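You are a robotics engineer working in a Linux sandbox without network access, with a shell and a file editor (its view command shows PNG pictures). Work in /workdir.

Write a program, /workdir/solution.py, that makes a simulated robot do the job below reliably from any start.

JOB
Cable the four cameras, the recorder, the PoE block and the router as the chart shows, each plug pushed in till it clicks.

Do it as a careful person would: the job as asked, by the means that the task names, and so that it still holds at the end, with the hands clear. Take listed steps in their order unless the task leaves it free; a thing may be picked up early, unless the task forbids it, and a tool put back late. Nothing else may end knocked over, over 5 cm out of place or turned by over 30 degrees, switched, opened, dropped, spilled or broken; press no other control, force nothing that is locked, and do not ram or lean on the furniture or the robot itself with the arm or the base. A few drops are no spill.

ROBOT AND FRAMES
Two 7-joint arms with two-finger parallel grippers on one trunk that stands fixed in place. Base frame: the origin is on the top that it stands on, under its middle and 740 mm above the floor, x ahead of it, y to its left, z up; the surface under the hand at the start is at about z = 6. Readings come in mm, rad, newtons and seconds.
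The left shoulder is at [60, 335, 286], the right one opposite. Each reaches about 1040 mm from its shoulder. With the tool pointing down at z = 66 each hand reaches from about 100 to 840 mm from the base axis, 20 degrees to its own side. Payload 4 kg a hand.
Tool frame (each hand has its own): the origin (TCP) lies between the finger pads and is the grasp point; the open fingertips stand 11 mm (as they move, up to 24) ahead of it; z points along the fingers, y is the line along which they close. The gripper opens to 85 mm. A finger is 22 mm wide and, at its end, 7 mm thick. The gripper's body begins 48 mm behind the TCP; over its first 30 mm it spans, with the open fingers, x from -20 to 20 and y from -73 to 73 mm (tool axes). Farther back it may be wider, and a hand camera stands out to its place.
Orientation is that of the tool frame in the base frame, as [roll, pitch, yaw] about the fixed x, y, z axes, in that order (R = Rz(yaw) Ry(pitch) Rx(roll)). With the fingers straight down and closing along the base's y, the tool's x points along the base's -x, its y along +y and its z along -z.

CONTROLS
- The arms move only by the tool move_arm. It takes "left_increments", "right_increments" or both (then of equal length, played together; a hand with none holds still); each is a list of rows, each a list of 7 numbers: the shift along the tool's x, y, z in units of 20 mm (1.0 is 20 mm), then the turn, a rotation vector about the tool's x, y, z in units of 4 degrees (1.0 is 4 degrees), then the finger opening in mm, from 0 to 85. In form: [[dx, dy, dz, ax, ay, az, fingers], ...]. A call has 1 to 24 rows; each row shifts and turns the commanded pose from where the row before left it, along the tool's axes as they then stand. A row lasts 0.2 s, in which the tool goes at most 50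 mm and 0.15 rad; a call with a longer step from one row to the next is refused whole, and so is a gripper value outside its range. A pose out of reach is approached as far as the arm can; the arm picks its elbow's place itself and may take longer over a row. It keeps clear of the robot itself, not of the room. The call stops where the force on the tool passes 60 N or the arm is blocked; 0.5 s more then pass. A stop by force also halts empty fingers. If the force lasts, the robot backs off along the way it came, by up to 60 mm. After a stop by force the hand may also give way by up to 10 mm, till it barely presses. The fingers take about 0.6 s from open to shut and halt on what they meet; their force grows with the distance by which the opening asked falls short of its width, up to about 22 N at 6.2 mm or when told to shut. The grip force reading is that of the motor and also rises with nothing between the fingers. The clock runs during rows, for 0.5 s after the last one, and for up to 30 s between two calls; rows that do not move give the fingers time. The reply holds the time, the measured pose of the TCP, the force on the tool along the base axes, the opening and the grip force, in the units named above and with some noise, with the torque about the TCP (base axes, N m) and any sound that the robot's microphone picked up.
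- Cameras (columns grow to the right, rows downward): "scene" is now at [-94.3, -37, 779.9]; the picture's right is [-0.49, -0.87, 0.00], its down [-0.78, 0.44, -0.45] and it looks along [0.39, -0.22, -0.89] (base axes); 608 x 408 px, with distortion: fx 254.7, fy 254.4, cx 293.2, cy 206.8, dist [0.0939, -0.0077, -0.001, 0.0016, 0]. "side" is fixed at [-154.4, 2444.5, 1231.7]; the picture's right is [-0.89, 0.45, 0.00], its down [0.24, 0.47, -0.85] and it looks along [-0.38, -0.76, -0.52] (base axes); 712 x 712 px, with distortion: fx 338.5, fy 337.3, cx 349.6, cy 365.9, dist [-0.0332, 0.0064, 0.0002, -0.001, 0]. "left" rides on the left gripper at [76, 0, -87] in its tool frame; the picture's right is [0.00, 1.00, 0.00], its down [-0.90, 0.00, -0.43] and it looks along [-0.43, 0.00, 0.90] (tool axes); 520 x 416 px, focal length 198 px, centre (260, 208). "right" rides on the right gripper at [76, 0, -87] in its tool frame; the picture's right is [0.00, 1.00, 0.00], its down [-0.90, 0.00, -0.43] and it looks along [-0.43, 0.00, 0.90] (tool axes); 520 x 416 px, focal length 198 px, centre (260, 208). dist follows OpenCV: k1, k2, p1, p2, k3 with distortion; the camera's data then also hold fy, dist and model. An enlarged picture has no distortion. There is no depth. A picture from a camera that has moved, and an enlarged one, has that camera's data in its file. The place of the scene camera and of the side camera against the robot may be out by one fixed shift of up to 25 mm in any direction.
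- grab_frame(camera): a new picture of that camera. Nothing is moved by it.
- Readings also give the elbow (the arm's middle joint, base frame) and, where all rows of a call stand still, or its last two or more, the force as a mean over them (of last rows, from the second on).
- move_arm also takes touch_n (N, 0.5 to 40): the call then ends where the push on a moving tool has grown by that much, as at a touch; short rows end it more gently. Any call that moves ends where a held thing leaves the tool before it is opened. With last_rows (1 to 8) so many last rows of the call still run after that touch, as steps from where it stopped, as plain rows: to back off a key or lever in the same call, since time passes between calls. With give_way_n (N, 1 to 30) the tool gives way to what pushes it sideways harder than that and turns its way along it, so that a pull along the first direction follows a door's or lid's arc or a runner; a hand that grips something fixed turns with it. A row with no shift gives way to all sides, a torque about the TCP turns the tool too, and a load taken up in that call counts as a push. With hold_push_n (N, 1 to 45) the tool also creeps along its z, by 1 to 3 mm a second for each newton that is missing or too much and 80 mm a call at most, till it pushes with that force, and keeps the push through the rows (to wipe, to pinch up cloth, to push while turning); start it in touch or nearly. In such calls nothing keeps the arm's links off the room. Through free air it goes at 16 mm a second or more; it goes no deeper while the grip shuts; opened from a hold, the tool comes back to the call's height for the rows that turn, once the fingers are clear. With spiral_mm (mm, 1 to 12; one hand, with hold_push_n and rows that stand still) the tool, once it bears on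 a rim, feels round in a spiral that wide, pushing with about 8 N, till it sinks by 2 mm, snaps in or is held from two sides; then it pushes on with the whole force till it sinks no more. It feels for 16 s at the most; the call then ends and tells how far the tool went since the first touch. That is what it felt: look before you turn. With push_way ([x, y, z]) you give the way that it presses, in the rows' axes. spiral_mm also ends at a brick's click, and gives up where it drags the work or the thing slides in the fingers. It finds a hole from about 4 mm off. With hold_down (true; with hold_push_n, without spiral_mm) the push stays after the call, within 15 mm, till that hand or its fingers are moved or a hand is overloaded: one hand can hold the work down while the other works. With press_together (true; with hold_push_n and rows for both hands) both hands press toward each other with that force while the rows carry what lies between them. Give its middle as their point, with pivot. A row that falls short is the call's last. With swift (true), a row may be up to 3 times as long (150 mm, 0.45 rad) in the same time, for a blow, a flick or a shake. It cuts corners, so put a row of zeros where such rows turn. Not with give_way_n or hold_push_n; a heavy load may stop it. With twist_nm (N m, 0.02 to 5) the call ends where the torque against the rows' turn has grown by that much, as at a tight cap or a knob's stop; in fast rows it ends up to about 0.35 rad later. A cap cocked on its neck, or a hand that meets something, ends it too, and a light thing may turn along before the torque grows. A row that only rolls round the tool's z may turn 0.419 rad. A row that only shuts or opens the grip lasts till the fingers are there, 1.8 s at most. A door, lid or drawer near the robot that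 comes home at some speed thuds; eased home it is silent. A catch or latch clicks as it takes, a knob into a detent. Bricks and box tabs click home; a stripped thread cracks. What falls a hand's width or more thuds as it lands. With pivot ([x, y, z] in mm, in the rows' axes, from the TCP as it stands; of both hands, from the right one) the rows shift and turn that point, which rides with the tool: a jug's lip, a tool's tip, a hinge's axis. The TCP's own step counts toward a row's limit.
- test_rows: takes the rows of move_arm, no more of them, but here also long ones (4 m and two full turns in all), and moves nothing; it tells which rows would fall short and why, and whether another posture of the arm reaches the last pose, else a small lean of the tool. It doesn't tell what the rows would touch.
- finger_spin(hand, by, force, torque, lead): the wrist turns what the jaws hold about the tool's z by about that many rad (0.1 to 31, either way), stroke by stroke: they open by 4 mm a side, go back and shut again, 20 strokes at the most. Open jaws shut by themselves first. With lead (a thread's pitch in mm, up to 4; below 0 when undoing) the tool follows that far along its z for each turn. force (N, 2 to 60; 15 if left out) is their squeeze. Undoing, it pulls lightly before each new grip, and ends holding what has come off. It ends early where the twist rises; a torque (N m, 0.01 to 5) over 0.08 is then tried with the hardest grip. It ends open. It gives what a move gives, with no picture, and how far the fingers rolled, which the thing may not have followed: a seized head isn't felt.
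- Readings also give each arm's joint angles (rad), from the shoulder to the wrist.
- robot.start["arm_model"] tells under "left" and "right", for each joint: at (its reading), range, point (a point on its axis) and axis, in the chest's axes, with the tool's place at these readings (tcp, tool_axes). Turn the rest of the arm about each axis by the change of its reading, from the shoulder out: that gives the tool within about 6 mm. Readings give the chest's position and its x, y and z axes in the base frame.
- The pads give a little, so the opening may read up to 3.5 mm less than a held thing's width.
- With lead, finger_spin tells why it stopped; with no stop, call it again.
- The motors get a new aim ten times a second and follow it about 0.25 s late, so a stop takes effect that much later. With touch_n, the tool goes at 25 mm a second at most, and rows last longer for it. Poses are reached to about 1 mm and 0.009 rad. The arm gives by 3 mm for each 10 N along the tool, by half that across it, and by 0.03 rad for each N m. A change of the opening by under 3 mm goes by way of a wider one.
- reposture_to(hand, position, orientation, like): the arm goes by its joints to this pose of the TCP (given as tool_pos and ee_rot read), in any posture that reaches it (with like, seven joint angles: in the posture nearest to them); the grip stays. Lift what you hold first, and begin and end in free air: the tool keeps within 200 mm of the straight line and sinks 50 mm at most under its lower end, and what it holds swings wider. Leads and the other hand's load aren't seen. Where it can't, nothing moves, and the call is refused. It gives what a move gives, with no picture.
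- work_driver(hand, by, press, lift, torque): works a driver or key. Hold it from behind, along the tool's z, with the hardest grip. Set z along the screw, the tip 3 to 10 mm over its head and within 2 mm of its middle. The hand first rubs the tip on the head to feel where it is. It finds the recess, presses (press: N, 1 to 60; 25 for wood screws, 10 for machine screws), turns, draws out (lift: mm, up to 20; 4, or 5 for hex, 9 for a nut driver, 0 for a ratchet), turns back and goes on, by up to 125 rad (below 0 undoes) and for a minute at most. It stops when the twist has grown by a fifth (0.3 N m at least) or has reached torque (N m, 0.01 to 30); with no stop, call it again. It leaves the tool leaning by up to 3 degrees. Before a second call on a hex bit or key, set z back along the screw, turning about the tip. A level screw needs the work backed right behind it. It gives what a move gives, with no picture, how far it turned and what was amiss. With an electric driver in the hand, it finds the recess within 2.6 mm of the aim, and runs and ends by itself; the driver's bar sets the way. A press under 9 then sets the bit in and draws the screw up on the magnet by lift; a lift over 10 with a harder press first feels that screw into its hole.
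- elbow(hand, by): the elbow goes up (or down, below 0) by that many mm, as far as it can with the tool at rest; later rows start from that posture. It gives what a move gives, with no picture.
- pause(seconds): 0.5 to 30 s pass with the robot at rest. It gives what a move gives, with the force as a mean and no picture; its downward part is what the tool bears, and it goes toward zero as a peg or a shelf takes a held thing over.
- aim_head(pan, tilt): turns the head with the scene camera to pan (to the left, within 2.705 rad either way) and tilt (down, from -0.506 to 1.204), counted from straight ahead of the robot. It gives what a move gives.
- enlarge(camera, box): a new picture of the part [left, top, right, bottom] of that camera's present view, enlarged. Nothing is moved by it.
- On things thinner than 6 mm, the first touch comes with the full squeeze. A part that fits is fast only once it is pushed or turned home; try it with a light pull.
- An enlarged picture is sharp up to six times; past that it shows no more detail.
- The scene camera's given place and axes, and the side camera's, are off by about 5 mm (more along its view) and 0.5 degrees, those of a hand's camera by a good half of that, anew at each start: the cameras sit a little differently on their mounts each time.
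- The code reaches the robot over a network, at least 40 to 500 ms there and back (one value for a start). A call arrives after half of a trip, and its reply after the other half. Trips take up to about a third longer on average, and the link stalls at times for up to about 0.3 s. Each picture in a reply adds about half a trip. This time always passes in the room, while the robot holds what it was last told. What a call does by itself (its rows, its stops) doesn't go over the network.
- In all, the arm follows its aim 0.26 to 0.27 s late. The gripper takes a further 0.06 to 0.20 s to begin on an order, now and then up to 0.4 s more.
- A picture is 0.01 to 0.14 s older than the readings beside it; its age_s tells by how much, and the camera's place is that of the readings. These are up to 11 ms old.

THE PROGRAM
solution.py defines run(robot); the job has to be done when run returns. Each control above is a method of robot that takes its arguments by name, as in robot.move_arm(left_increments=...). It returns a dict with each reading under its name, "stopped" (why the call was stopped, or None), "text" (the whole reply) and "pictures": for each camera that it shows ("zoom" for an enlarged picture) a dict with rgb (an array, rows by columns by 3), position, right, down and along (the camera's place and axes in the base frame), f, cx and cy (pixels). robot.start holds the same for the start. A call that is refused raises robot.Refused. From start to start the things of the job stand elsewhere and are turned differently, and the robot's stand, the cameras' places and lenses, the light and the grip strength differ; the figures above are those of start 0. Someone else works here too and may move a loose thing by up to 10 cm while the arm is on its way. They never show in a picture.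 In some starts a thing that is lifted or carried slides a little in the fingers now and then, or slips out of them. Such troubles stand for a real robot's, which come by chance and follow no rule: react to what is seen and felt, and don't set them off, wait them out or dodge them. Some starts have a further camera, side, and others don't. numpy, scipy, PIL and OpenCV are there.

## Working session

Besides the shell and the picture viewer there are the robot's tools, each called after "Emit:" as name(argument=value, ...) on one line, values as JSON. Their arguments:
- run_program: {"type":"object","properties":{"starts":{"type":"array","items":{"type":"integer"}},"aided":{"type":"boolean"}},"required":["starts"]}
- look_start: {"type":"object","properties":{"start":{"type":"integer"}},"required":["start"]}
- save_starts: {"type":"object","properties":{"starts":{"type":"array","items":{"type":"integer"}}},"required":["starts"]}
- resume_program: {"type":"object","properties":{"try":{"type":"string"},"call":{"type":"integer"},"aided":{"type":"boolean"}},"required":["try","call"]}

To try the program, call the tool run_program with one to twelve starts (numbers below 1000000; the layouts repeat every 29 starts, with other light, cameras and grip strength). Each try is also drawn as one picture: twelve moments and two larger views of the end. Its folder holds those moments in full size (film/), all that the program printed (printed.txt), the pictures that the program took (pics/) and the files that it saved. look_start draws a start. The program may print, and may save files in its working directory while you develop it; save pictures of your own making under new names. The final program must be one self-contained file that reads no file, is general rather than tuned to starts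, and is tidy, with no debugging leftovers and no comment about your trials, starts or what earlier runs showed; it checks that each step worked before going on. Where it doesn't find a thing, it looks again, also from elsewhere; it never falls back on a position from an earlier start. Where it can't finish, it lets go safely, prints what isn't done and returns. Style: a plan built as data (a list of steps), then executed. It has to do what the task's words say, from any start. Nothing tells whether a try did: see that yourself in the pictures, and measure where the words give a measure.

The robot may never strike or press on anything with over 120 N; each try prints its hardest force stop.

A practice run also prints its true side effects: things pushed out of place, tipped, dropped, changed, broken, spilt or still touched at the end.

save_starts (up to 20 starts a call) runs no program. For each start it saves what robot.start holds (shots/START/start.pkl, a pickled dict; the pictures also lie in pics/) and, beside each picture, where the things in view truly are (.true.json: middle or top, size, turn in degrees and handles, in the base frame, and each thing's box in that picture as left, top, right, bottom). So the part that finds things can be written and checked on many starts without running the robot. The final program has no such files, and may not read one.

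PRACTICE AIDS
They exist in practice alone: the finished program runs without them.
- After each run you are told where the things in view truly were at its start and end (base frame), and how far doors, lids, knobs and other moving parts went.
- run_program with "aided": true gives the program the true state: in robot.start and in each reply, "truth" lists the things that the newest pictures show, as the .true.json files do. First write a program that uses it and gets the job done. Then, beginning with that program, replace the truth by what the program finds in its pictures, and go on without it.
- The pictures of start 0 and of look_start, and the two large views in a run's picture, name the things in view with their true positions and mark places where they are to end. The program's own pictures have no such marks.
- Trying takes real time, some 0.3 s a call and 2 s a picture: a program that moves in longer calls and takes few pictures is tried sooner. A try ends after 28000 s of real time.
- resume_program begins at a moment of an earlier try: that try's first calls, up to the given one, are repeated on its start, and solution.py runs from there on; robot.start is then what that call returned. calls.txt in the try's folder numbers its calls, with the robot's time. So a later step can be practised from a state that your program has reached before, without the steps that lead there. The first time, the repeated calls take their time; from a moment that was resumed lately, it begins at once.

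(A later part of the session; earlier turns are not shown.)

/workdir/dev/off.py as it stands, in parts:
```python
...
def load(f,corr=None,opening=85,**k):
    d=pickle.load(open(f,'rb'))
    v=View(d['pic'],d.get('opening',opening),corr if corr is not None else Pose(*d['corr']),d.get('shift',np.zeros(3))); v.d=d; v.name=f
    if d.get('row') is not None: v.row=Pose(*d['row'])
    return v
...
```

```bash
cd /workdir; sed -n 270,520p src/g_job.py
```

```text
        """Poses at which a plug would lie free, the best for its way to the port first."""
        room = ndimage.distance_transform_edt(~scene.taken(set(COLOURS) - {colour}) & scene.open) * scene.plan.grain
        goal, swing, anchor = self.port(port).ahead(-75), self.swing(plug, colour, port), self.anchor(colour)
        points = scene.plan.points[::12, ::12].reshape(-1, 3)
        points = points[np.abs(self.row.inverse()(points)[:, 0] + 120) < 75]
        if anchor is not None:
            points = points[np.abs(np.linalg.norm(points - anchor([-60, 0, 0]), axis=1) - 140) < 90]
        spots = []
        for part in (1, 0.7, 0.4):
            facing = Pose.at((0, 0, 0), plug.heading + np.clip(swing * part, -130, 130))
            clear = scene.plan.value(room, points[:, None] + facing(np.outer([-30, -18, -5, 8], X))).min(1)
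            worth = np.minimum(clear, 28) - np.linalg.norm(points - goal.p, axis=1) / 20 + 4 * part
            spots += [(value, facing.moved(*point)) for value, point in zip(worth, points)]
        chosen = []
        for _, spot in sorted(spots, key=lambda entry: -entry[0]):
            if all(np.linalg.norm(spot.p - other.p) + abs(wrapped(spot.heading - other.heading)) > 50 for other in chosen):
                chosen.append(spot)
                yield spot
                if len(chosen) == 25:
                    return

    # ------------------------------------------------------------ the ports of the devices

    def plug_in(self, colour, name):
        arm = self.fetch(colour, name)

        def sight():
            port = arm.row * Pose(PORTS[name])
            arm.move(tip_to(arm, Port(port), -10))
            seen, score = OPENING.fit([see_held(arm, colour)], port, (0, 2.5, 2.5, 0, 0, 0), (1.0, 0.6))
            note('opening', port.inverse() * seen, score)  #dev
            return Port(seen if score > 0.4 else port)

        push_in(arm, sight)
        self.seated.add(name)
        let_go(arm)

    # ------------------------------------------------------------ the loose sockets

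    def find_socket(self, name):
        """A view of the socket, its pose, and the other socket's if that shows."""
        arm = self.cell.left
        for x, y, heading in ((95, 90, 0), (60, 130, -25), (60, 60, 25)):
            arm.travel(arm.pose.at_height(max(arm.pose.p[2], 190)), hand_at(self.row([x, y, 190]), heading), opening=85)
            view = arm.look(self.row([80, 90, 20]), 300)
            keep(view, 'sockets')  #dev
            sockets = find_sockets(view, self.row)
            if SOCKETS[name] in sockets:
                return view, sockets.pop(SOCKETS[name]), next(iter(sockets.values()), None)
        raise Trouble(f'the socket of {name} was not found')

    def socket_places(self, name, other):
        """The places to hold a socket at, those clear of the other socket and its plug first."""
        ys = (70, 87, 102)[::1 if SOCKETS[name] == 'C' else -1]
        places = [self.row * Pose((SOCKET_PLACE[0], y, SOCKET_AXIS)) for y in ys]
        if other is not None:
            behind = -45 if self.seated & set(SOCKETS) else 0
            taken, own = other(grid((behind, 60), (0, 1))), grid((-20, 30), (0, 1))
            places.sort(key=lambda place: -min(30, np.linalg.norm(place(own)[:, None] - taken, axis=2).min()))
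        return places

    def take_socket(self, name):
        """Grips a socket, not too hard, and lifts it; gives the places to take it to."""
        arm = self.cell.left
        view, socket, other = self.find_socket(name)
        places = self.socket_places(name, other)
        way = [socket.moved(z=45), socket, socket.moved(z=35), places[0].moved(z=30), places[0]]
        routes = {lean: [*(pose * socket_hold(lean) for pose in way), places[0] * socket_hold(HOLDER_LEAN + 6)]
                  for lean in (10, 0, 20, 28)}
        lean = next((lean for lean, route in routes.items() if arm.can(route)), 10)
        arm.travel(routes[lean][0].at_height(150), routes[lean][0], then=routes[lean][1:], opening=34)
        views = [view, arm.look(socket(LABEL), 90)]
        keep(views[1], 'socket')  #dev
        socket, score = SOCKET.fit(views, socket, (6, 4, 8, 15, 15, 10), (1.5, 0.8))
        note('socket near', self.row.inverse() * socket, score, 'lean', lean)  #dev
        if score < 0.4:
            raise Trouble(f'the socket of {name} is no longer where it was seen')
        socket = socket.level().at_height(socket.p[2] if socket.p[2] > SOCKET_AXIS + 2 else SOCKET_AXIS)
        take(arm, socket, Grip(socket_hold(lean), 32, 21, 3), shut=17.5)
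        arm.load = Pose(arm.load.p * (1, 0, 1), socket_hold(lean).R.T)
        self.carry(arm, [socket.moved(z=35)])
        return places

    def draw_forward(self, arm, place):
        """Draws the held socket over the place, giving its cable slack where that catches."""
        for _ in range(3):
            if arm.nudge(place.moved(z=30) * arm.load.inverse(), force=7):
                return
            arm.nudge(arm.pose.moved(x=35, z=10), force=10)
        raise Trouble("the socket's cable is caught")

    def hold_socket(self, name):
        """Holds a socket on the bench, facing forward, with the hand leaning out of the plug's way."""
        arm = self.cell.left
        for place in self.take_socket(name):
            self.draw_forward(arm, place)
            height = put_down(arm, SOCKET_AXIS)
            note('landed', self.row.inverse() * arm.pose * arm.load, arm.reading('contact_force'))  #dev
            if height < SOCKET_AXIS + 3:
                break
            arm.nudge(arm.aim.moved(z=25), force=8)
        else:
            raise Trouble(f'the socket of {name} found no flat place')
        socket = arm.aim * arm.load
        leans = np.linspace(lean_of(arm.load), HOLDER_LEAN, 7)[1:]
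        if not arm.nudge(*(socket * socket_hold(lean) for lean in leans), force=12, mm=12):
            raise Trouble(f'the hand could not lean over the socket of {name}')
        note('leant', arm.reading('contact_force'))  #dev
        if EXP: return socket  #dev
        arm.nudge(arm.aim.moved(z=-7), force=4.5, mm=1)
        note('pressed', socket.inverse() * arm.pose * socket_hold(HOLDER_LEAN).inverse(), arm.reading('contact_force'))  #dev
        arm.load = arm.pose.inverse() * socket.at_height(SOCKET_AXIS)
        arm.grip(0)
        self.see_socket(arm)

    def see_socket(self, holder):
        """Measures how the socket lies in the holder's fingers; gives the view."""
        expected = (holder.pose * holder.load).level().at_height(SOCKET_AXIS)
        view = holder.look(expected([-5, 0, 5]), 85)
        keep(view, 'holder', load=(holder.load.p, holder.load.R))  #dev
        socket, score = SOCKET.fit([view], expected, (9, 2, 0, 0, 0, 4), (1.5, 0.7))
        socket, share = SOCKET.refine([view], socket, socket, (3, 3, 0.01, 0.01, 0.01, 2))
        front = (socket.inverse() * holder.pose)([11, 0, fingertips(21)])[0]
        note('socket held', expected.inverse() * socket, score, share, 'front', front)  #dev
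        if score < 0.4 or front < -2.5 or not 18.5 < holder.reading('opening') < 23.5:
            raise Trouble('the socket does not sit well in the fingers')
        holder.load = holder.pose.inverse() * socket
        return view

    def sight_socket(self, arm, holder, colour):
        """The socket's port by the plug hand's readings: the holder sees how far it is, the plug hand how high."""
        arm.move(tip_to(arm, Port(holder.pose * holder.load), -9))
        behind, above = see_held(arm, colour), self.see_socket(holder)
        plug, latch = arm.pose * arm.load, with_latch(Pattern(), 1.0)
        seen, score = latch.fit([above], plug, (6, 4, 0, 0, 0, 0), (1.2, 0.6))
        seen, share = latch.refine([above], seen, seen, (3, 3, 0.01, 0.01, 0.01, 0.5))
        note('plug from holder', plug.inverse() * seen, score, share)  #dev
        port = (holder.pose * holder.load).moved(*(plug(TIP * X) - seen(TIP * X)) * (score > 0.3))
        seen, score = NOTCH.fit([behind], port.moved(z=2), (0, 2, 5, 0, 0, 0), (0.8, 0.5))
        note('notch', port.inverse() * seen, score)  #dev
        return Port(seen if score > 0.45 else port, holder)

    def join(self, colour, name):
        """Pushes a plug into a loose socket that the other hand holds."""
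        arm, holder = self.fetch(colour, name), self.cell.left
        for tries_left in (2, 1, 0):
            try:
                self.hold_socket(name)
                break
            except Trouble as trouble:
                note('TROUBLE', trouble)  #dev
                if not tries_left:
                    raise
                self.free(holder)
        socket = holder.pose * holder.load
        self.carry(arm, [socket.ahead(-TIP - 45, 0, 30), socket.ahead(-TIP - 10)])

        push_in(arm, lambda: self.sight_socket(arm, holder, colour))
        self.seated.add(name)
        let_go(holder)
        holder.move(holder.aim.moved(z=100))
        if not set(SOCKETS) <= self.seated:
            aside = (52 if self.row.inverse()(socket.p)[1] < 90 else 125) - self.row.inverse()(socket.p)[1]
            arm.nudge(arm.aim.moved(z=12), arm.aim.moved(x=4, y=aside, z=12), force=7)
            put_down(arm, SOCKET_AXIS)
        let_go(arm)

    # ------------------------------------------------------------ getting clear

    def free(self, arm):
        """Puts down what a hand holds, a plug well before the ports, and lifts the hand clear."""
        if arm.load is not None:
            ahead = self.row.inverse()(arm.pose(arm.load.p))[0] + 60
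            if arm.reading('opening') < 17 and ahead > 1:
                arm.nudge(arm.pose.moved(x=-ahead), force=6)
            put_down(arm, 5.5)
        if arm.pose.p[2] < 70 or arm.load is not None:
            let_go(arm)

    def recover(self):
        for arm in (self.cell.right, self.cell.left):
            self.free(arm)

    # ------------------------------------------------------------ the plan

    def see_leads(self):
        """How each lead lies, from the view that shows it best."""
        leads, ranks = {}, {}
        for y in TILES:
            scene = self.survey(y)
            for colour in CHART:
                boots = [plug(BOOT * X) for score, plug in scene.plugs(colour)[:2] if score > PLAIN]
                if boots:
                    boots = self.row.inverse()(boots)
                    rank = len(boots), -abs(boots[:, 1].mean() - y)
                    if rank > ranks.get(colour, (0, 0)):
                        ranks[colour], self.last_seen[colour] = rank, boots[:, 1].mean()
                        leads[colour] = Lead(boots, self.row.inverse()(scene.lead(colour)), scene.lying_on(colour))
        return leads

    def make_plan(self):
        """The steps: the leads in the order that hinders least, and of each first the end that moves away from the other."""
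        leads = self.see_leads()
        cost = {(a, b): hindrance(a, leads[a], b, leads[b]) for a, b in itertools.permutations(leads, 2)}
        cost['red', 'orange'] = 100   # camera C's cable may lie on camera B's
        note('costs', {k: round(float(v), 1) for k, v in cost.items() if v > 0.2}, self.last_seen)  #dev
        order = min(itertools.permutations(('orange', 'white', 'red', 'black', 'pink', 'purple')),
                    key=lambda order: sum(cost.get(pair, 0) for pair in itertools.combinations(order, 2)))
        steps = []
        for colour in order:
            leftwards = np.mean([place_of(port)[1] for port in CHART[colour]]) > self.last_seen.get(colour, 0)
            steps += [Step(colour, port) for port in CHART[colour][::1 if leftwards else -1]]
        return steps

    def execute(self, step):
        for _ in range(2):
            if step.port in self.seated:
                return
            note('STEP', *step, 'call', getattr(self.cell, 'n', 0))  #dev
            try:
                (self.join if step.port in SOCKETS else self.plug_in)(*step)
                self.last_seen[step.colour] += -110 if step.port == CHART[step.colour][0] else 110
            except Trouble as trouble:
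                note('TROUBLE', trouble)  #dev
                self.recover()


def run(robot):
    job = Job(robot)
    steps = [Step(colour, port) for colour, ports in CHART.items() for port in ports]
    try:
        job.learn()
        job.cell.right.travel(job.cell.right.pose.at_height(200), hand_at(job.row([0, -330, 200]), 0, 25)); keep(job.cell.right.look(job.row([240, -290, 200]), 600), 'chart')  #dev
        steps = job.make_plan()
        note('PLAN', steps)  #dev
        for _, ends in itertools.groupby(steps * 1, key=lambda step: step.colour):
            for step in list(ends) * 2:
                job.execute(step)
        for y in TILES: job.survey(y)  #dev
    except Trouble as trouble:
        print(trouble)
    for arm in (job.cell.left, job.cell.right):
        try:
            job.free(arm)
            arm.park()
        except Trouble as trouble:
            print(trouble)
    missing = [f'{step.colour} to {step.port}' for step in steps if step.port not in job.seated]
    print('not done: ' + ', '.join(missing) if missing else 'all plugs are in')
```

```bash
cd /workdir; ls runs | tail -20; ls runs/019_start0 | head -40; cat dev/fake.py; cat dev/t_join.py; cat dev/off.py dev/lay.py dev/pm.py dev/sv.py
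```

```text
019_start0
019_start13
019_start2
019_start4
019_start6
019_start9
020_start13
021_start0
021_start4
021_start6
022_start13
022_start14
022_start17
022_start19
022_start23
022_start4
023_start13
023_start17
023_start2
023_start23
001_left_cal.pkl
002_left_cal.pkl
003_left_cal.pkl
004_left_cal.pkl
005_left_cal.pkl
006_right_cal.pkl
007_right_cal.pkl
008_right_cal.pkl
009_right_cal.pkl
010_right_cal.pkl
011_chart.pkl
012_survey.pkl
013_survey.pkl
014_survey.pkl
015_survey.pkl
016_above_white.pkl
017_behind_white.pkl
018_held_white.pkl
019_held_white.pkl
020_survey.pkl
021_above_white.pkl
022_behind_white.pkl
023_held_white.pkl
024_held_white.pkl
025_survey.pkl
026_above_orange.pkl
027_behind_orange.pkl
028_held_orange.pkl
029_held_orange.pkl
030_survey.pkl
031_above_orange.pkl
032_behind_orange.pkl
033_survey.pkl
034_above_orange.pkl
035_behind_orange.pkl
036_held_orange.pkl
037_sockets.pkl
038_socket.pkl
039_holder.pkl
040_held_orange.pkl
exec(open('/workdir/dev/off.py').read())
ROWS={k:(364 if k in(6,10,12,13,17,21) else 414, -48 if k in(6,16) else 3 if k in(1,4,5,17,20) else 103 if k in(11,13,15,21,24) else 154 if k in (9,19,23) else 53) for k in range(29)}
class Fake:
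    class Refused(Exception): pass
    def __init__(s,k):
        s.start=dict(pickle.load(open(f'/workdir/shots/{k}/start.pkl','rb'))); s.r=dict(s.start); s.r['stopped']=None
        s.ch={h:Chain(s.start['arm_model'][h],np.array(s.start['chest position'])) for h in('left','right')}
        for h in s.ch: s.put(h,np.array(s.r[h+'_joint angles']))
        s.rep=0
    def put(s,h,q):
        t=s.ch[h].forward(q)[2]; s.r[h+'_joint angles']=q; s.r[h+'_tool_pos']=t.p; s.r[h+'_ee_rot']=Rotation.from_matrix(t.R).as_euler('xyz')
    def move_arm(s,**a):
        for h in s.ch:
            if h+'_increments' in a:
                q=s.r[h+'_joint angles']; t=s.ch[h].forward(q)[2]; route=[]
                for r in a[h+'_increments']:
                    t=t*Pose(np.array(r[:3])*20,Rotation.from_rotvec(np.radians(np.array(r[3:6])*4)).as_matrix()); route.append(t); s.r['time']+=.2
                for q,*_ in s.ch[h].follow(q,route): pass
                s.put(h,q)
        return dict(s.r)
    def reposture_to(s,hand,position,orientation,like):
        s.r['time']+=3+3*np.abs(np.array(like)-s.r[hand+'_joint angles']).max(); s.rep+=1
        s.put(hand,np.array(like)); return dict(s.r)
class FCell:
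    def __init__(s,k):
        s.robot=Fake(k); s.reply=dict(s.robot.r); s.row=Pose.at((*ROWS[k],0))
        s.left,s.right=Arm(s,'left'),Arm(s,'right'); s.left.other,s.right.other=s.right,s.left
    def call(s,c,**a):
        s.reply=getattr(s.robot,c)(**a); return s.reply
def why(a,states,other):
    worst={}
    for q,points,tool,miss in states:
        body=balls(points,tool); c=a.cell.row.inverse()(body[2:,:3])[:,None]
        g=np.linalg.norm(np.maximum(np.maximum(OBSTACLES[:,:3]-c,c-OBSTACLES[:,3:6]),0),axis=2)-body[2:,3:]-OBSTACLES[:,6]; H=len(HAND_BALLS)
        jl=200*np.minimum(q-a.chain.low,a.chain.high-q)-5
        d={'mast':gap_between(body[2:],MAST_BALLS)-10,'other':gap_between(body[2:],np.vstack([other,a.other.pedestal()]))-10,'own':gap_between(body[-H-4:],a.pedestal())-10,'miss':40-10*miss,'j%d'%(jl.argmin()+1):jl.min(),'link-ob%d'%g[:-H].min(0).argmin():g[:-H].min()-20,'hand-ob%d'%g[-H:].min(0).argmin():g[-H:].min()+10}
        for k,v in d.items(): worst[k]=min(worst.get(k,99),v)
    return {k:round(v) for k,v in worst.items() if v<20}
exec(open('/workdir/dev/fake.py').read())
for p in('f_holds','g_job'): exec(compile(open(f'/workdir/src/{p}.py').read(),p,'exec'))
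import time
def mk(k):
    j=Job.__new__(Job); j.cell=FCell(k); j.seated=set(); j.last_seen={}; return j
if __name__=='__main__':
  for k in map(int,sys.argv[1:]):
    for name,colour,plug,sock,anch in (('camera C','orange',Pose.at((-80,90,5),30),Pose.at((112,80,8.6),0),'recorder PoE 3'),('camera B','red',Pose.at((-90,0,5),0),Pose.at((30,130,8.6),0),None)):
        j=mk(k); c=j.cell; L,R=c.left,c.right; row=j.row; plug=row*plug; sock=row*sock
        if anch: j.seated.add(anch)
        t=time.time(); L.park(); ch=j.choose(plug,colour,name); print(k,ROWS[k],name,'choose',ch and ch[1],round(time.time()-t,1))
        if not ch: continue
        h=plug_hold(JOIN_LEAN); way=j.whole_way(plug,colour,name); a,b=looks_at(plug,JOIN_LEAN)
        R.travel(R.pose.at_height(max(150,R.pose.p[2])),a.at_height(150),a,then=[b,*(p*h for p in way)])
        print('  R way',why(R,R.chain.follow(R.joints,[b,*(p*h for p in way)]),L.body()))
        R.move(b,*(p*h for p in way[:-1]))
        try:
            r=[L.pose.at_height(max(L.pose.p[2],190)),hand_at(row([95,90,190]))]; L.travel(*r)
            pl=j.socket_places(name,None); w=[sock.moved(z=45),sock,sock.moved(z=35),pl[0].moved(z=30),pl[0]]
            routes={lean:[*(p*socket_hold(lean) for p in w),pl[0]*socket_hold(HOLDER_LEAN+6)] for lean in (10,0,20,28)}
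            ok=[l for l,r in routes.items() if L.can(r)]; lean=(ok+[10])[0]; r=routes[lean]
            L.travel(r[0].at_height(150),r[0],then=r[1:])
            r=r[1:-1]+[pl[0]*socket_hold(HOLDER_LEAN)]
            print('  L leans',ok,why(L,L.chain.follow(L.joints,r),R.body()),'rep',c.robot.rep)
            L.move(*r); g=[pl[0].ahead(-TIP-45,0,30)*h,pl[0].ahead(SEATED-TIP)*h]
            print('  R join',why(R,R.chain.follow(R.joints,g),L.body()), 'links',round(gap_between(R.body(list(R.chain.follow(R.joints,g))[-1][0])[:17],L.body()[:17]))); R.move(*g)
            r=[L.pose.moved(z=145)]; print('  L up',why(L,L.chain.follow(L.joints,r),R.body())); L.move(*r); R.move(R.pose.moved(z=45)); 
            L.park(); print('  parked rep',c.robot.rep)
        except Trouble as e: print('  TROUBLE',e)
import sys,pickle,glob,json,os
sys.path.insert(0,'/workdir')
import numpy as np
np.set_printoptions(precision=2,suppress=True,linewidth=170)
src=''.join(open(f'/workdir/src/{p}.py').read() for p in os.environ.get('PARTS','a_base b_pattern c_things c_plugs c_sockets d_arm').split())
exec(compile(src,'parts','exec'))
def note(*a): 
    if VERB[0]: print(*a)
VERB=[False]
def load(f,corr=None,opening=85,**k):
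    d=pickle.load(open(f,'rb'))
    v=View(d['pic'],d.get('opening',opening),corr if corr is not None else Pose(*d['corr']),d.get('shift',np.zeros(3))); v.d=d; v.name=f
    if d.get('row') is not None: v.row=Pose(*d['row'])
    return v
from PIL import Image, ImageDraw
def cal_run(r,h,row):
    vs=[load(f'/workdir/runs/{r}/{h}_cal{i}.pkl',Pose()) for i in range(4)]
    px=[find_marks(v,row) for v in vs]
    def un(x): return Pose(x[:3],Rotation.from_rotvec(np.radians(x[3:6])).as_matrix()),Pose.at([*x[6:8],x[9]],x[8])
    def mis(x):
        c,P=un(x); out=[x[:3]/3,x[3:6]/.3,x[9:]/1.5]
        for v,p in zip(vs,px):
            v.camera=v.given*c; out.append((v.project(P(RECORDER_MARKS))-p).ravel()/.15)
        return np.concatenate(out)
    return un(least_squares(mis,[0]*6+[*row.p[:2],0,0]).x)
def patch(v,frame,o,ex,ey,w,h,res,step=5,label=''):
    """ortho patch; o = local point at top-left, ex/ey unit local directions"""
    i,j=np.meshgrid(np.arange(int(w/res)),np.arange(int(h/res)))
    o,ex,ey=map(lambda a:np.array(a,float),(o,ex,ey))
    P=frame(o+i[...,None]*res*ex+j[...,None]*res*ey)
    I=Image.fromarray(v.sample(v.rgb,P)); d=ImageDraw.Draw(I)
    for t in np.arange(-1000,1000,1.0):
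        u=(t-o@np.abs(ex))*ex.sum()/res
        if 0<=u<I.width:
            d.line([u,0,u,3 if t%step else 8],fill=(255,0,0))
            if t%step==0: d.text((u+2,8),'%g'%t,fill=(255,0,0))
        u=(t-o@np.abs(ey))*ey.sum()/res
        if 0<=u<I.height:
            d.line([0,u,3 if t%step else 8,u],fill=(255,0,0))
            if t%step==0: d.text((10,u-5),'%g'%t,fill=(255,0,0))
    d.text((30,I.height-12),label,fill=(0,255,0))
    return np.array(I)
def sheet(ims,cols,out='/workdir/v/a.png'):
    h=max(i.shape[0] for i in ims); w=max(i.shape[1] for i in ims)
    W=np.zeros((h*((len(ims)+cols-1)//cols),w*cols,3),np.uint8)
    for j,i in enumerate(ims): W[j//cols*h:j//cols*h+i.shape[0],j%cols*w:j%cols*w+i.shape[1]]=i
    Image.fromarray(W).save(out); print(W.shape)
exec(compile(open('/workdir/src/e_scene.py').read(),'scene','exec'))
PAL={'white':(255,255,255),'black':(0,255,0),'red':(255,0,0),'orange':(255,160,0),'pink':(255,150,220),'purple':(120,0,255)}
def draw(sc,scale=1,label=''):
    im=sc.view.sample(sc.view.rgb,sc.plan.points); m=np.full_like(im,70); m[~sc.open]=30
    for c,k in sc.masks.items(): m[k]=PAL[c]
    o=np.hstack([im[::-1,::-1],m[::-1,::-1]]); I=Image.fromarray(cv2.resize(o,None,fx=scale,fy=scale,interpolation=cv2.INTER_AREA)); ImageDraw.Draw(I).text((2,2),label,fill=(255,255,0)); return np.array(I)
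def whole(files,scale=1.0,label=''):
    vs=[load(f) for f in files]; row=vs[0].row
    pl=Plan(row.p[:2]+(-330,-650),row.p[:2]+(90,330),5,1/scale); out=np.zeros(pl.points.shape,np.uint8); best=np.full(pl.points.shape[:2],1e9)
    for v in vs:
        d=np.abs(pl.points[...,1]-v.camera.p[1])+1e6*~v.shows(pl.points); k=(d<best)&(d<1e6); out[k]=v.sample(v.rgb,pl.points)[k]; best[k]=d[k]
    I=Image.fromarray(out[::-1,::-1]); ImageDraw.Draw(I).text((2,2),label,fill=(255,255,0)); return np.array(I)
import json,glob,numpy as np,cv2,pickle
COL=dict(white=(255,255,255),red=(230,0,0),orange=(255,150,0),black=(0,0,0),purple=(140,40,220),pink=(255,140,200))
def things(s):
    T={}
    for f in glob.glob(f'/workdir/shots/{s}/pics/*.true.json'):
        d=json.load(open(f))
        for t in d['things']: T[t['name']]=t
    return T
if __name__=='__main__':
    T=things(0); print([ (k,T[k].get('centre')) for k in T if 'patch' not in k])
import sys,pickle,os
from PIL import Image, ImageDraw
# usage: pm.py out cols scale pkl...
out,cols,sc=sys.argv[1],int(sys.argv[2]),float(sys.argv[3])
ims=[]
for f in sys.argv[4:]:
    d=pickle.load(open(f,'rb'))
    i=Image.fromarray(d['pic']['rgb']).rotate(180); i=i.resize((int(i.width*sc),int(i.height*sc)),Image.LANCZOS)
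    ImageDraw.Draw(i).text((3,3),f.split('/')[-2].split('_')[-1]+' '+os.path.basename(f)[:-4],fill=(255,255,0)); ims.append(i)
w=max(i.width for i in ims);h=max(i.height for i in ims)
W=Image.new('RGB',(w*cols,h*((len(ims)+cols-1)//cols)))
for j,i in enumerate(ims): W.paste(i,((j%cols)*w,(j//cols)*h))
W.save(out); print(W.size)
exec(open('/workdir/dev/off.py').read())
# usage: sv.py cols scale pkl...   (survey or above pictures with masks)
ims=[]
for f in sys.argv[3:]:
    v=load(f)
    if 'survey' in f: m=v.tool.p-(45,0,290); sc=Scene(v,v.row,m[:2]-(190,250),m[:2]+(190,250),1.0)
    else: m=Pose(*v.d['guess'])([-20,0,0]); sc=Scene(v,v.row,m[:2]-85,m[:2]+85,0.5)
    ims.append(draw(sc,float(sys.argv[2]),f[5:]))
sheet(ims,int(sys.argv[1]))
```

View /workdir/start0/pics/000_scene.png

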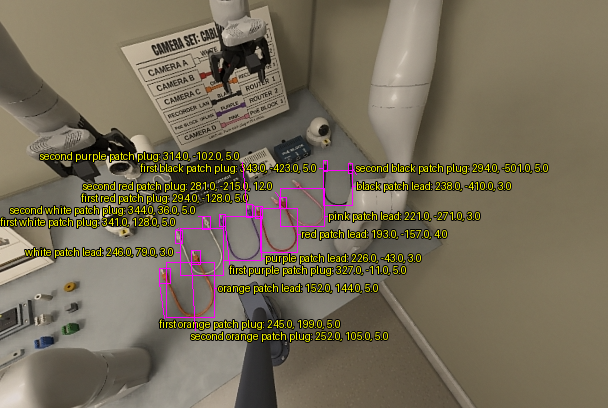

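```bash
cd /workdir; python3 - <<'E'
import pickle,glob
from PIL import Image
fs=sorted(glob.glob('runs/019_*/011_chart.pkl'))[:2]
ims=[Image.fromarray(pickle.load(open(f,'rb'))['pic']['rgb']).rotate(180).resize((780,624),Image.LANCZOS) for f in fs]
W=Image.new('RGB',(1560,624))
for i,m in enumerate(ims): W.paste(m,(780*i,0))
W.save('v/a.png')
E
cat dev/t_lay.py
```

```text
exec(open('/workdir/dev/off.py').read())
sys.path.insert(0,'/workdir/dev'); from lay import things,COL
try: rows=pickle.load(open('/workdir/dev/rows.pkl','rb'))
except Exception:
    rows=[]
    for i in range(29):
        s=pickle.load(open(f'/workdir/shots/{i}/start.pkl','rb'))
        rows.append(find_row([View(s['pictures'][h],85) for h in('left','right')]).p)
    pickle.dump(rows,open('/workdir/dev/rows.pkl','wb'))
S=0.38
def px(p): return (int((340-p[1])*S),int((20-p[0])*S))
ims=[]
ends=dict(white=(204,0,135),red=(100,-32,165),orange=(60,-64,165),black=(-160,-232,175),purple=(-264,-366,170),pink=(-404,-530,165))
for s in range(29):
    T=things(s); r=np.round(rows[s]); im=np.full((int(400*S),int(990*S),3),150,np.uint8)
    for c,(l,rr,d) in ends.items():
        a=np.linspace(0,np.pi,40); P=np.column_stack([-d*np.sqrt(np.abs(np.sin(a))),rr+(l-rr)*np.cos(a/2)**2])
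        cv2.polylines(im,[np.array([px(p) for p in P])],False,(120,120,120),1)
    for c in COL:
        pl=[T.get(f'{w} {c} patch plug') for w in('first','second')]
        if None in pl:
            t=T.get(f'{c} patch lead')
            if t: cv2.polylines(im,[np.array([px(np.array(p)-r) for p in t['corners']])],True,COL[c],1)
            continue
        a,b=[np.array(p['centre'])-r for p in pl]; h=np.radians(pl[0]['yaw']+90); d=np.array([np.cos(h),np.sin(h),0])
        u=np.linspace(0,np.pi,12); m=(a+b)/2-d*128
        P=[a]+[m+(a-b)/2*np.cos(t)-d*46*np.sin(t) for t in u]+[b]
        cv2.polylines(im,[np.array([px(p) for p in P])],False,COL[c],1,cv2.LINE_AA)
        for p in (a,b): cv2.line(im,px(p-d*12),px(p+d*20),COL[c],4)
    for y in (335,-335): cv2.circle(im,px((60-r[0],y-r[1])),int(48*S),(60,60,60),1)
    cv2.circle(im,px((-r[0],-r[1])),int(45*S),(60,60,60),1)
    cv2.putText(im,f'{s} {r[0]:.0f},{r[1]:.0f}',(2,12),0,0.4,(255,255,0)); im[-1]=0; im[:,-1]=0; ims.append(im)
sheet(ims,4)
```

View /workdir/v/a.png

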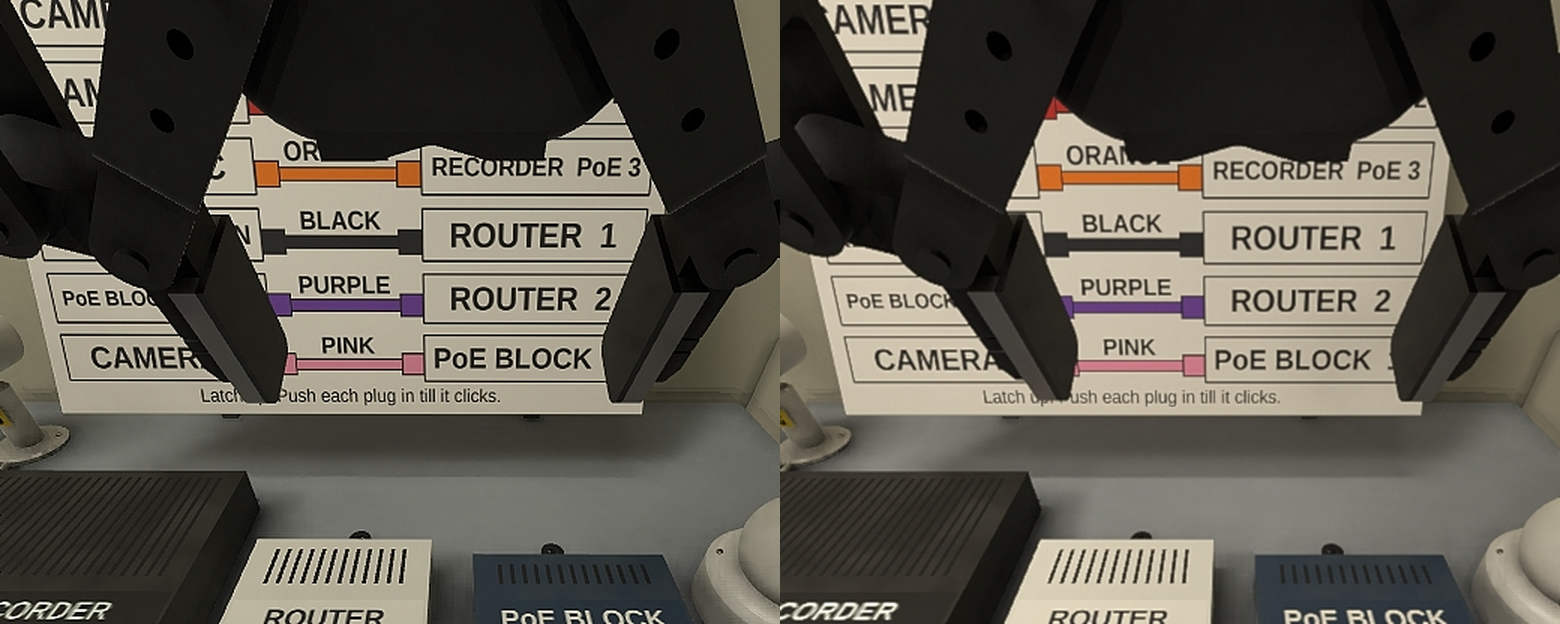

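```bash
cd /workdir; python3 dev/t_lay.py
```

```text
(1216, 1504, 3)
```

View /workdir/v/a.png

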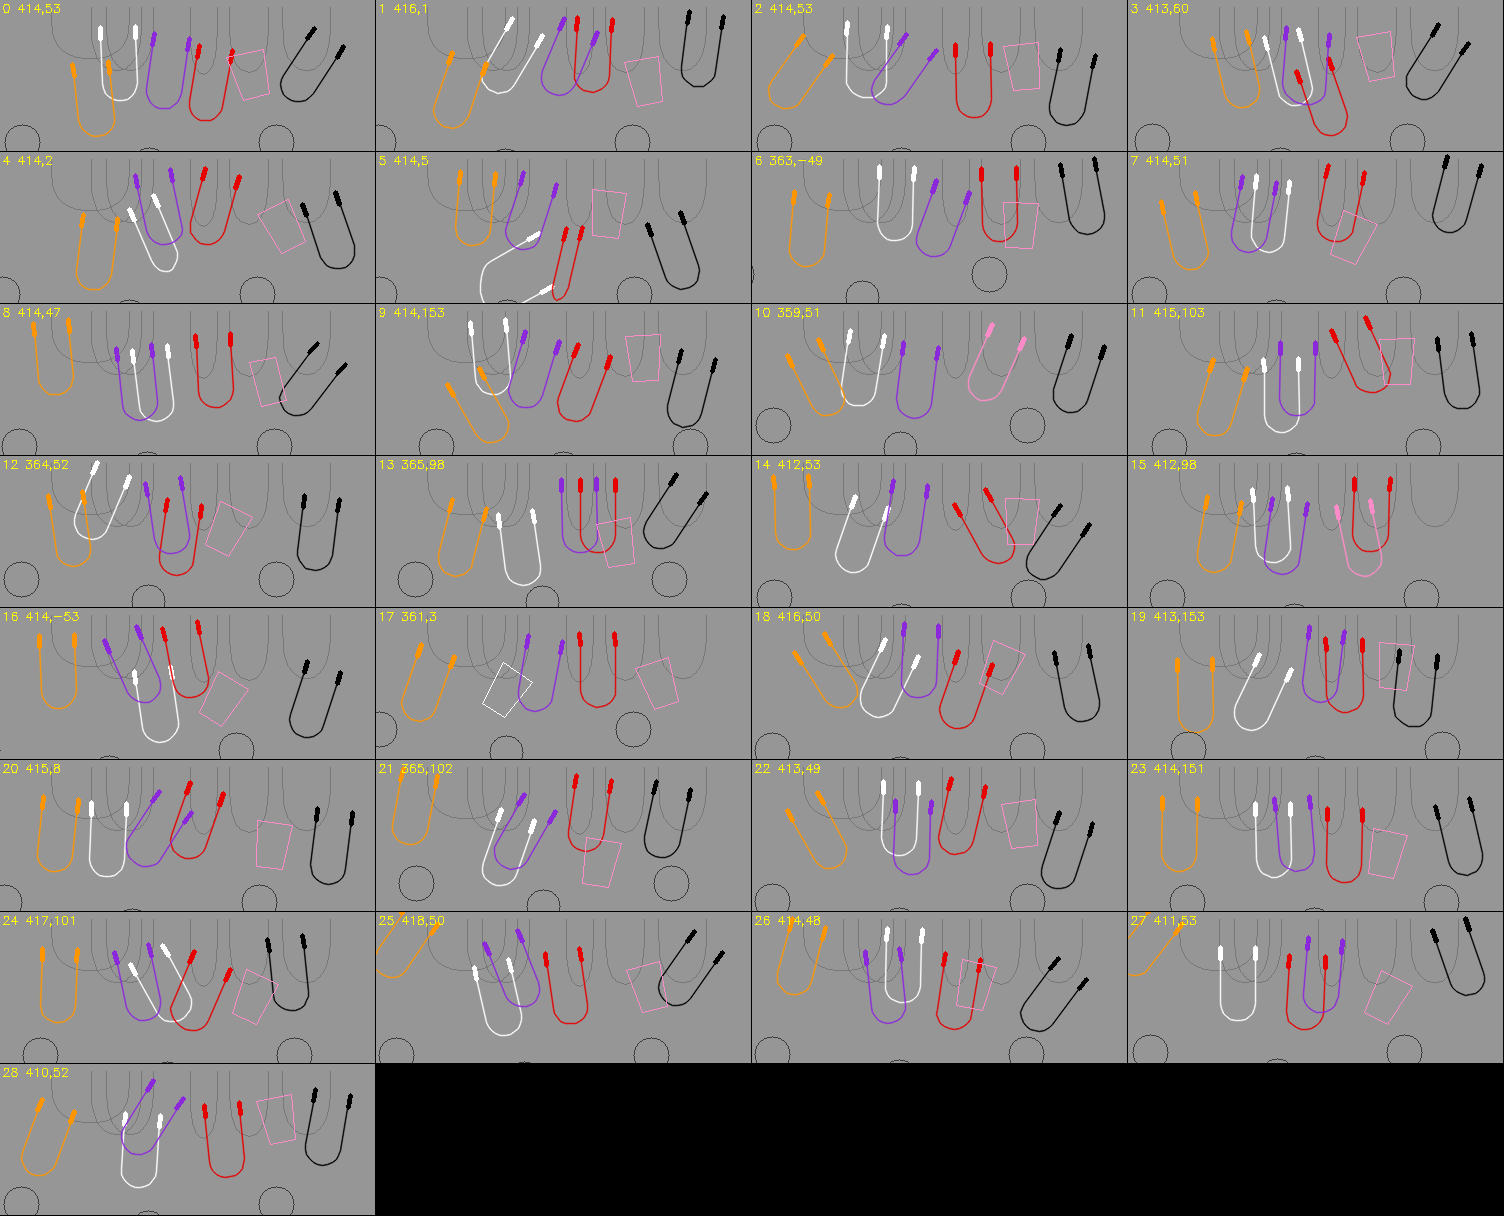

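```bash
cd /workdir; for s in 0 6; do grep -v travel runs/021_start$s/log.txt | tail -32 | cut -c1-190; echo; done; grep -v -e travel -e marks -e calib runs/022_start4/log.txt | tail -40 | cut -c1-170
```

```text
 192.6 take left 21.0 [-0.01, 0.14, 0.58] [-0.3, 0.1, 0.6]
 203.7    stopped left the force on the tool changed by as much as was asked; the c <434.8 121.9 34.8 | 179.9 10.2 179.9> [1.2, 0.2, 1.2]
 203.7 landed <8.6 68.9 8.3 | 0.0 -0.2 0.1> [1.2, 0.2, 1.2]
 208.1 leant [1.4, 0.5, 1.2]
 208.1 #25 holder
 208.1 socket held <-0.3 0.5 -0.0 | -0.0 0.0 -0.0> 0.82 0.76 front 2.11
 216.8 #26 start
 216.8 start hole [-0.0, -0.07, 6.78] 0.79 dz 0.0 [1.1, -0.4, 1.0] 21.0 10.4
 219.2 #27 down0
 219.2 down0 hole [-0.0, -0.94, 5.15] 0.8 dz -1.6 [1.6, -0.7, 0.5] 21.0 10.7
 221.5 #28 down1
 221.5 down1 hole [-0.0, -0.82, 3.88] 0.8 dz -2.4 [-0.7, -0.1, 4.9] 21.0 9.9
 223.8 #29 down2
 223.8 down2 hole [-0.0, -0.98, 3.22] 0.8 dz -2.8 [-0.9, 0.5, 6.0] 21.0 10.8
 226.2 #30 down3
 226.2 down3 hole [-0.0, -1.23, 1.83] 0.8 dz -3.7 [-1.7, 1.1, 7.6] 21.0 10.6
 228.5 #31 down4
 228.5 down4 hole [-0.0, -1.37, 1.33] 0.8 dz -4.2 [-0.6, -0.4, 8.9] 21.0 10.5
 230.8 #32 eased
 230.8 eased hole [-0.0, -1.31, 0.03] 0.81 dz -5.0 [-0.6, -0.4, 6.5] 21.0 10.4
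 233.1 #33 gripped
 233.1 gripped hole [-0.0, -1.35, 0.17] 0.81 dz -5.0 [-0.1, -0.3, 5.0] 21.0 20.8
 234.7 #34 held_orange
 234.7 held orange <-0.7 0.1 -0.3 | -0.2 0.3 -0.6> 0.69 0.8 front 7.6
 234.7 #35 holder
 234.7 socket held <-1.7 -1.4 -0.0 | 0.5 -0.0 -0.0> 0.79 1.0 front 3.95
 234.7 plug from holder <0.6 -0.1 0.0 | 0.0 0.0 -0.0> 0.7 0.93
 234.7 notch <0.0 -0.0 0.7 | 0.0 -0.0 -0.0> 0.79
 239.2 probe [0.0, 0.0] [3.66, -0.02, -0.71] [0.1, 0.3, 1.3] [0.6, -0.2, 5.1]
 241.8 poke [0.0, 0.0] [11.35, 0.16, -0.42] [-6.0, -0.2, -0.6] 1
 241.8 IN
 241.8 #36 end

  53.0 marks <364.9 -47.1 -0.0 | 0.0 -0.0 0.0> 0.85 5
  53.0 marks <365.6 -47.1 -0.0 | -0.2 -0.0 0.0> 0.69 4
  53.0 marks <364.9 -47.0 -0.0 | 0.1 -0.0 0.0> 0.85 5
  53.0 calibration [1.02, 1.07, 2.77, -0.38, 0.1, -0.23, 364.87, -47.03, -0.03, 0.05] 0.23
  53.0 STEP orange recorder PoE 3 call 28
  59.7 #11 survey
  59.7 plugs orange [(np.float64(0.68), <-113.3 137.4 5.0 | -5.1 -0.0 0.0>), (np.float64(0.64), <-105.0 228.8 5.0 | -5.5 -0.0 0.0>)]
  59.7 choice right 0 True swing 5.14
  64.4 #12 above_orange
  66.7 #13 behind_orange
  66.7 inspect orange <-113.9 137.3 4.2 | -5.2 -0.2 -0.3> 0.74 0.61 0.69
  66.7 grip 28 True
  73.2 take right 13.7 [-0.1, 0.88, -0.68] [-0.2, 1.6, 1.6]
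  74.9 #14 held_orange
  74.9 held orange <-0.2 0.2 0.1 | 0.5 0.6 0.3> 0.69 0.95 front 3.49
  92.4 #15 held_orange
  92.4 held orange <-0.0 0.1 -0.2 | 0.4 -2.3 0.1> 0.75 0.89 front 4.27
  92.4 opening <0.0 -0.7 0.5 | 0.0 -0.0 0.0> 0.36
  96.4    stopped right the force on the tool changed by as much as was asked; the c <335.8 -110.4 34.4 | 179.8 -2.4 -179.6> [-1.3, 0.3, 0.0]
  96.4 poke [0.0, 0.0] [-0.11, 0.63, -1.65] [-1.3, 0.3, 0.0] 0
 100.8    stopped right the force on the tool changed by as much as was asked; the c <347.6 -111.0 35.2 | 179.8 -1.8 -179.8> [-0.6, 0.8, -2.9]
 100.8 poke [0.0, 0.0] [11.9, 0.07, -0.53] [-0.6, 0.8, -2.9] 1
 107.2 #16 survey
 107.2 plugs orange [(np.float64(0.67), <-83.4 82.9 5.0 | 37.5 -0.0 0.0>)]
 107.2 choice right 27 True swing -37.55
 111.8 #17 above_orange
 114.9 #18 behind_orange
 114.9 inspect orange <-83.6 83.2 3.9 | 37.1 1.3 -0.2> 0.7 0.5 0.6
 114.9 grip 28 True
 121.5 take right 13.1 [2.39, 1.11, -0.94] [0.0, -0.5, 0.2]
 123.1 #19 held_orange
 123.1 held orange <-0.9 -0.2 -0.2 | -0.1 5.3 -0.1> 0.47 0.56 front 9.25

 117.5 socket <100.6 86.3 8.6 | 2.2 -0.0 0.0> 0.77
 117.5 letter 5.039999961853027 3.569999933242798 3.869999885559082
 117.5 socket <147.3 89.8 8.6 | 6.5 -0.0 0.0> 0.76
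 117.5 letter 5.150000095367432 3.75 5.139999866485596
 117.5 other <100.6 86.3 8.6 | 2.2 -0.0 0.0>
 119.7 #22 near
 119.7 near <142.4 89.1 17.1 | 5.6 6.4 -3.2> 0.78
 125.6 take left 20.8 [-0.47, -0.21, -0.33] [-0.7, 0.1, 0.9]
 127.7 #23 up15
 127.7 up15 <142.0 89.3 31.6 | 5.7 0.1 0.1> [0.6, 0.4, 0.2] 20.8
 130.2 #24 up35
 130.2 up35 <142.5 88.9 51.4 | 5.6 0.1 0.1> [0.2, 0.0, -0.9] 20.8
 132.7 #25 up55
 132.7 up55 <141.6 90.0 72.4 | 5.6 0.1 0.1> [0.2, 0.1, -0.8] 20.8
 135.5 #26 fw2
 135.5 fw2 <115.6 85.0 65.4 | 4.2 0.1 0.0> [-0.4, 0.4, -1.4] 20.8
 138.2 #27 fw4
 138.2 fw4 <88.7 81.6 58.8 | 3.3 -0.1 0.1> [0.5, -0.5, -0.6] 20.8
 141.1 #28 fw6
 141.1 fw6 <61.6 78.3 51.8 | 2.3 -0.2 -0.1> [1.6, 0.4, -0.7] 20.8
 143.2    HEARD thud
 143.2    stopped left the held thing left the tool; the commanded pose is now the  <461.2 76.6 69.9 | -179.0 9.9 180.0> [-0.1, 0.1, 0.3]
 144.2 #29 fw8
 144.2 fw8 <35.4 73.7 44.7 | 1.1 0.1 0.0> [-0.4, -0.5, -0.3] 0.3
 146.9 #30 fw10
 146.9 fw10 <7.9 69.9 38.4 | 0.1 0.1 -0.1> [-0.3, 0.4, -0.1] 0.3
 150.2 height 7.3
 150.2 #31 down
 150.2 down <7.7 69.8 7.3 | 0.1 0.1 -0.1> [0.4, 0.6, 0.2] 0.3
 154.5 #32 leant
 154.5 leant <7.8 69.9 7.5 | 0.0 0.0 -0.0> [-0.6, 0.2, -0.4] 0.3
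 157.7 time: 157.7
left_tool_pos: [447.0, 72.5, 26.2]
left_ee_rot: 
 157.7 #33 pushed
 157.7 pushed <8.3 69.1 3.3 | 0.0 0.1 0.0> [-4.2, 3.1, 20.8] 0.3
 158.9 #34 still
 158.9 still <8.3 69.1 3.3 | -0.1 0.2 0.0> [-3.1, 3.6, 21.0] 0.3
 160.4 #35 plus1
 160.4 plus1 <8.4 69.4 3.3 | -0.1 0.3 0.2> [-2.8, 5.0, 19.6] 0.3
```

```bash
cd /workdir; for s in 13 14 17 19 23; do echo == $s; grep -v -e travel -e marks -e calib -e letter -e repos runs/022_start$s/log.txt | tail -22 | cut -c1-150; done
```

```text
== 13
  85.4 #18 fw6
  85.4 fw6 <64.1 78.0 48.4 | 0.1 -0.2 0.1> [2.3, 1.6, 0.1] 20.8
  88.9 #19 fw8
  88.9 fw8 <42.1 75.8 44.0 | 0.1 -0.8 0.5> [10.5, 4.4, -2.8] 20.8
  91.5    HEARD thud
  92.6 #20 fw10
  92.6 fw10 <1.7 68.3 39.4 | 0.0 1.0 -0.4> [1.6, 0.8, -0.3] 22.2
  96.3    stopped left the force on the tool changed by as much as was asked; the c <377.9 171.1 40.3 | -179.9 9.0 -179.5> [0.5, -0.7, -0.1]
  96.3 height 14.74
  96.3 #21 down
  96.3 down <1.3 68.1 14.5 | 0.0 1.0 -0.5> [0.5, -0.7, -0.1] 22.2
 101.0 #22 leant
 101.0 leant <1.7 68.3 14.5 | 0.0 0.9 -0.4> [2.6, -0.7, 2.0] 21.3
 104.6 time: 104.6
left_tool_pos: [390.1, 169.2, 35.7]
left_ee_rot:
 104.6 #23 pushed
 104.6 pushed <0.7 67.3 11.9 | -0.0 1.4 -0.3> [-1.4, -1.0, 20.5] 20.5
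 106.3 #24 still
 106.3 still <1.0 67.3 11.8 | -0.0 1.2 -0.3> [0.6, 0.1, 18.7] 20.5
 108.3 #25 plus1
 108.3 plus1 <1.2 67.1 11.8 | 0.0 1.2 -0.5> [2.4, -0.5, 16.5] 20.5
== 14
   0.0 row <411.5 53.0 0.0 | -0.1 -0.0 0.0>
   8.8 #1 left_cal
  12.0 #2 left_cal
  15.2 #3 left_cal
  18.3 #4 left_cal
  21.5 #5 left_cal
  33.2 row <410.8 54.3 0.0 | 0.2 -0.0 0.0>
  42.7 #6 left_cal
  45.9 #7 left_cal
  49.1 #8 left_cal
  52.3 #9 left_cal
  55.6 #10 left_cal
  66.9 row <412.4 51.7 -0.0 | 0.1 -0.0 0.0>
  76.5 #11 left_cal
  79.7 #12 left_cal
  82.8 #13 left_cal
  86.0 #14 left_cal
  89.2 #15 left_cal
== 17
  91.9 fw4 <91.2 81.3 54.1 | 6.7 -0.0 -0.2> [0.9, 0.6, -1.0] 21.0
  94.9 #18 fw6
  94.9 fw6 <63.8 78.1 48.2 | 4.3 -0.1 0.1> [2.6, 1.3, -0.7] 21.0
  98.0 #19 fw8
  98.0 fw8 <36.0 74.8 43.7 | 2.4 0.2 0.1> [-0.1, -0.8, -0.9] 21.0
 101.0 #20 fw10
 101.0 fw10 <8.1 70.2 38.0 | 0.1 0.1 0.1> [0.5, -0.5, -0.6] 21.0
 102.5    stopped left the force on the tool changed by as much as was asked; the c <384.1 72.5 59.5 | -179.9 10.0 179.9> [0.7, -0.2, 0.5]
 102.5 height 33.98
 102.5 #21 down
 102.5 down <9.0 69.4 33.6 | 0.1 -0.0 0.1> [0.7, -0.2, 0.5] 21.0
 106.9 #22 leant
 106.9 leant <8.2 69.9 33.6 | 0.0 -0.0 0.0> [2.7, -0.4, 4.6] 21.0
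 110.2 time: 110.2
left_tool_pos: [395.6, 71.6, 48.3]
left_ee_rot: 
 110.2 #23 pushed
 110.2 pushed <6.8 68.7 22.1 | 0.1 0.2 -0.1> [-0.5, -0.3, 12.8] 21.0
 111.7 #24 still
 111.7 still <6.8 68.7 22.1 | 0.1 0.2 -0.1> [-1.2, -0.2, 13.8] 21.0
 113.4 #25 plus1
 113.4 plus1 <6.9 68.8 22.1 | 0.3 0.2 -0.0> [-0.3, -0.3, 9.6] 21.0
== 19
  74.7 fw4 <90.5 82.9 55.5 | 0.2 0.2 -0.1> [0.5, 0.1, -0.3] 21.3
  77.7 #18 fw6
  77.7 fw6 <64.0 79.3 50.3 | 0.2 0.2 -0.1> [0.4, 0.3, 0.7] 21.3
  80.8 #19 fw8
  80.8 fw8 <36.5 74.5 43.8 | 0.2 0.2 -0.1> [0.1, 1.1, -0.2] 21.3
  83.8 #20 fw10
  83.8 fw10 <7.0 69.8 38.2 | -0.0 -0.0 -0.1> [0.2, 0.2, -0.5] 21.3
  87.4    stopped left the force on the tool changed by as much as was asked; the c <432.3 222.3 36.8 | 180.0 10.0 -179.9> [-1.0, -0.5, 0.8]
  87.4 height 10.53
  87.4 #21 down
  87.4 down <8.0 69.2 10.4 | -0.0 -0.0 -0.1> [-1.0, -0.5, 0.8] 21.3
  91.8 #22 leant
  91.8 leant <7.8 69.8 10.4 | -0.0 -0.0 -0.0> [1.6, 0.5, 3.0] 20.7
  95.1 time: 95.1
left_tool_pos: [446.1, 221.5, 34.5]
left_ee_rot: 
  95.1 #23 pushed
  95.1 pushed <7.9 69.1 9.7 | -0.1 0.4 -0.0> [-2.6, 1.4, 19.7] 20.7
  96.5 #24 still
  96.5 still <8.1 68.9 9.6 | -0.1 0.4 -0.0> [-1.5, 0.7, 18.5] 20.7
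  98.2 #25 plus1
  98.2 plus1 <8.3 68.8 9.6 | -0.0 0.4 -0.1> [-1.5, 1.0, 17.8] 20.7
== 23
   0.0 row <415.1 153.2 0.0 | -0.2 -0.0 0.0>
   8.3 #1 left_cal
  10.9 #2 left_cal
  13.5 #3 left_cal
  16.1 #4 left_cal
  18.7 #5 left_cal
  33.7 #6 right_cal
  36.4 #7 right_cal
  39.0 #8 right_cal
  41.7 #9 right_cal
  44.3 #10 right_cal
  56.0 #11 sockets
  56.0 socket <102.6 86.0 8.3 | 0.5 -0.0 0.0> 0.78
  56.0 socket <148.5 89.8 8.3 | 8.1 -0.0 0.0> 0.78
  56.0 other <102.6 86.0 8.3 | 0.5 -0.0 0.0>
  58.5    stopped left the force on the tool passed its limit at 60 N (the readings <576.7 241.8 100.5 | -172.2 9.7 -179.7> [0.5, 0.1, -0.4]
```

```bash
cd /workdir; python3 dev/pm.py v/a.png 4 0.75 runs/022_start13/*_{sockets,fw6,fw8,down}.pkl runs/022_start19/*_{sockets,fw6,fw8,down}.pkl runs/022_start4/*_{sockets,fw4,fw6,fw10}.pkl
```

```text
(1560, 936)
```

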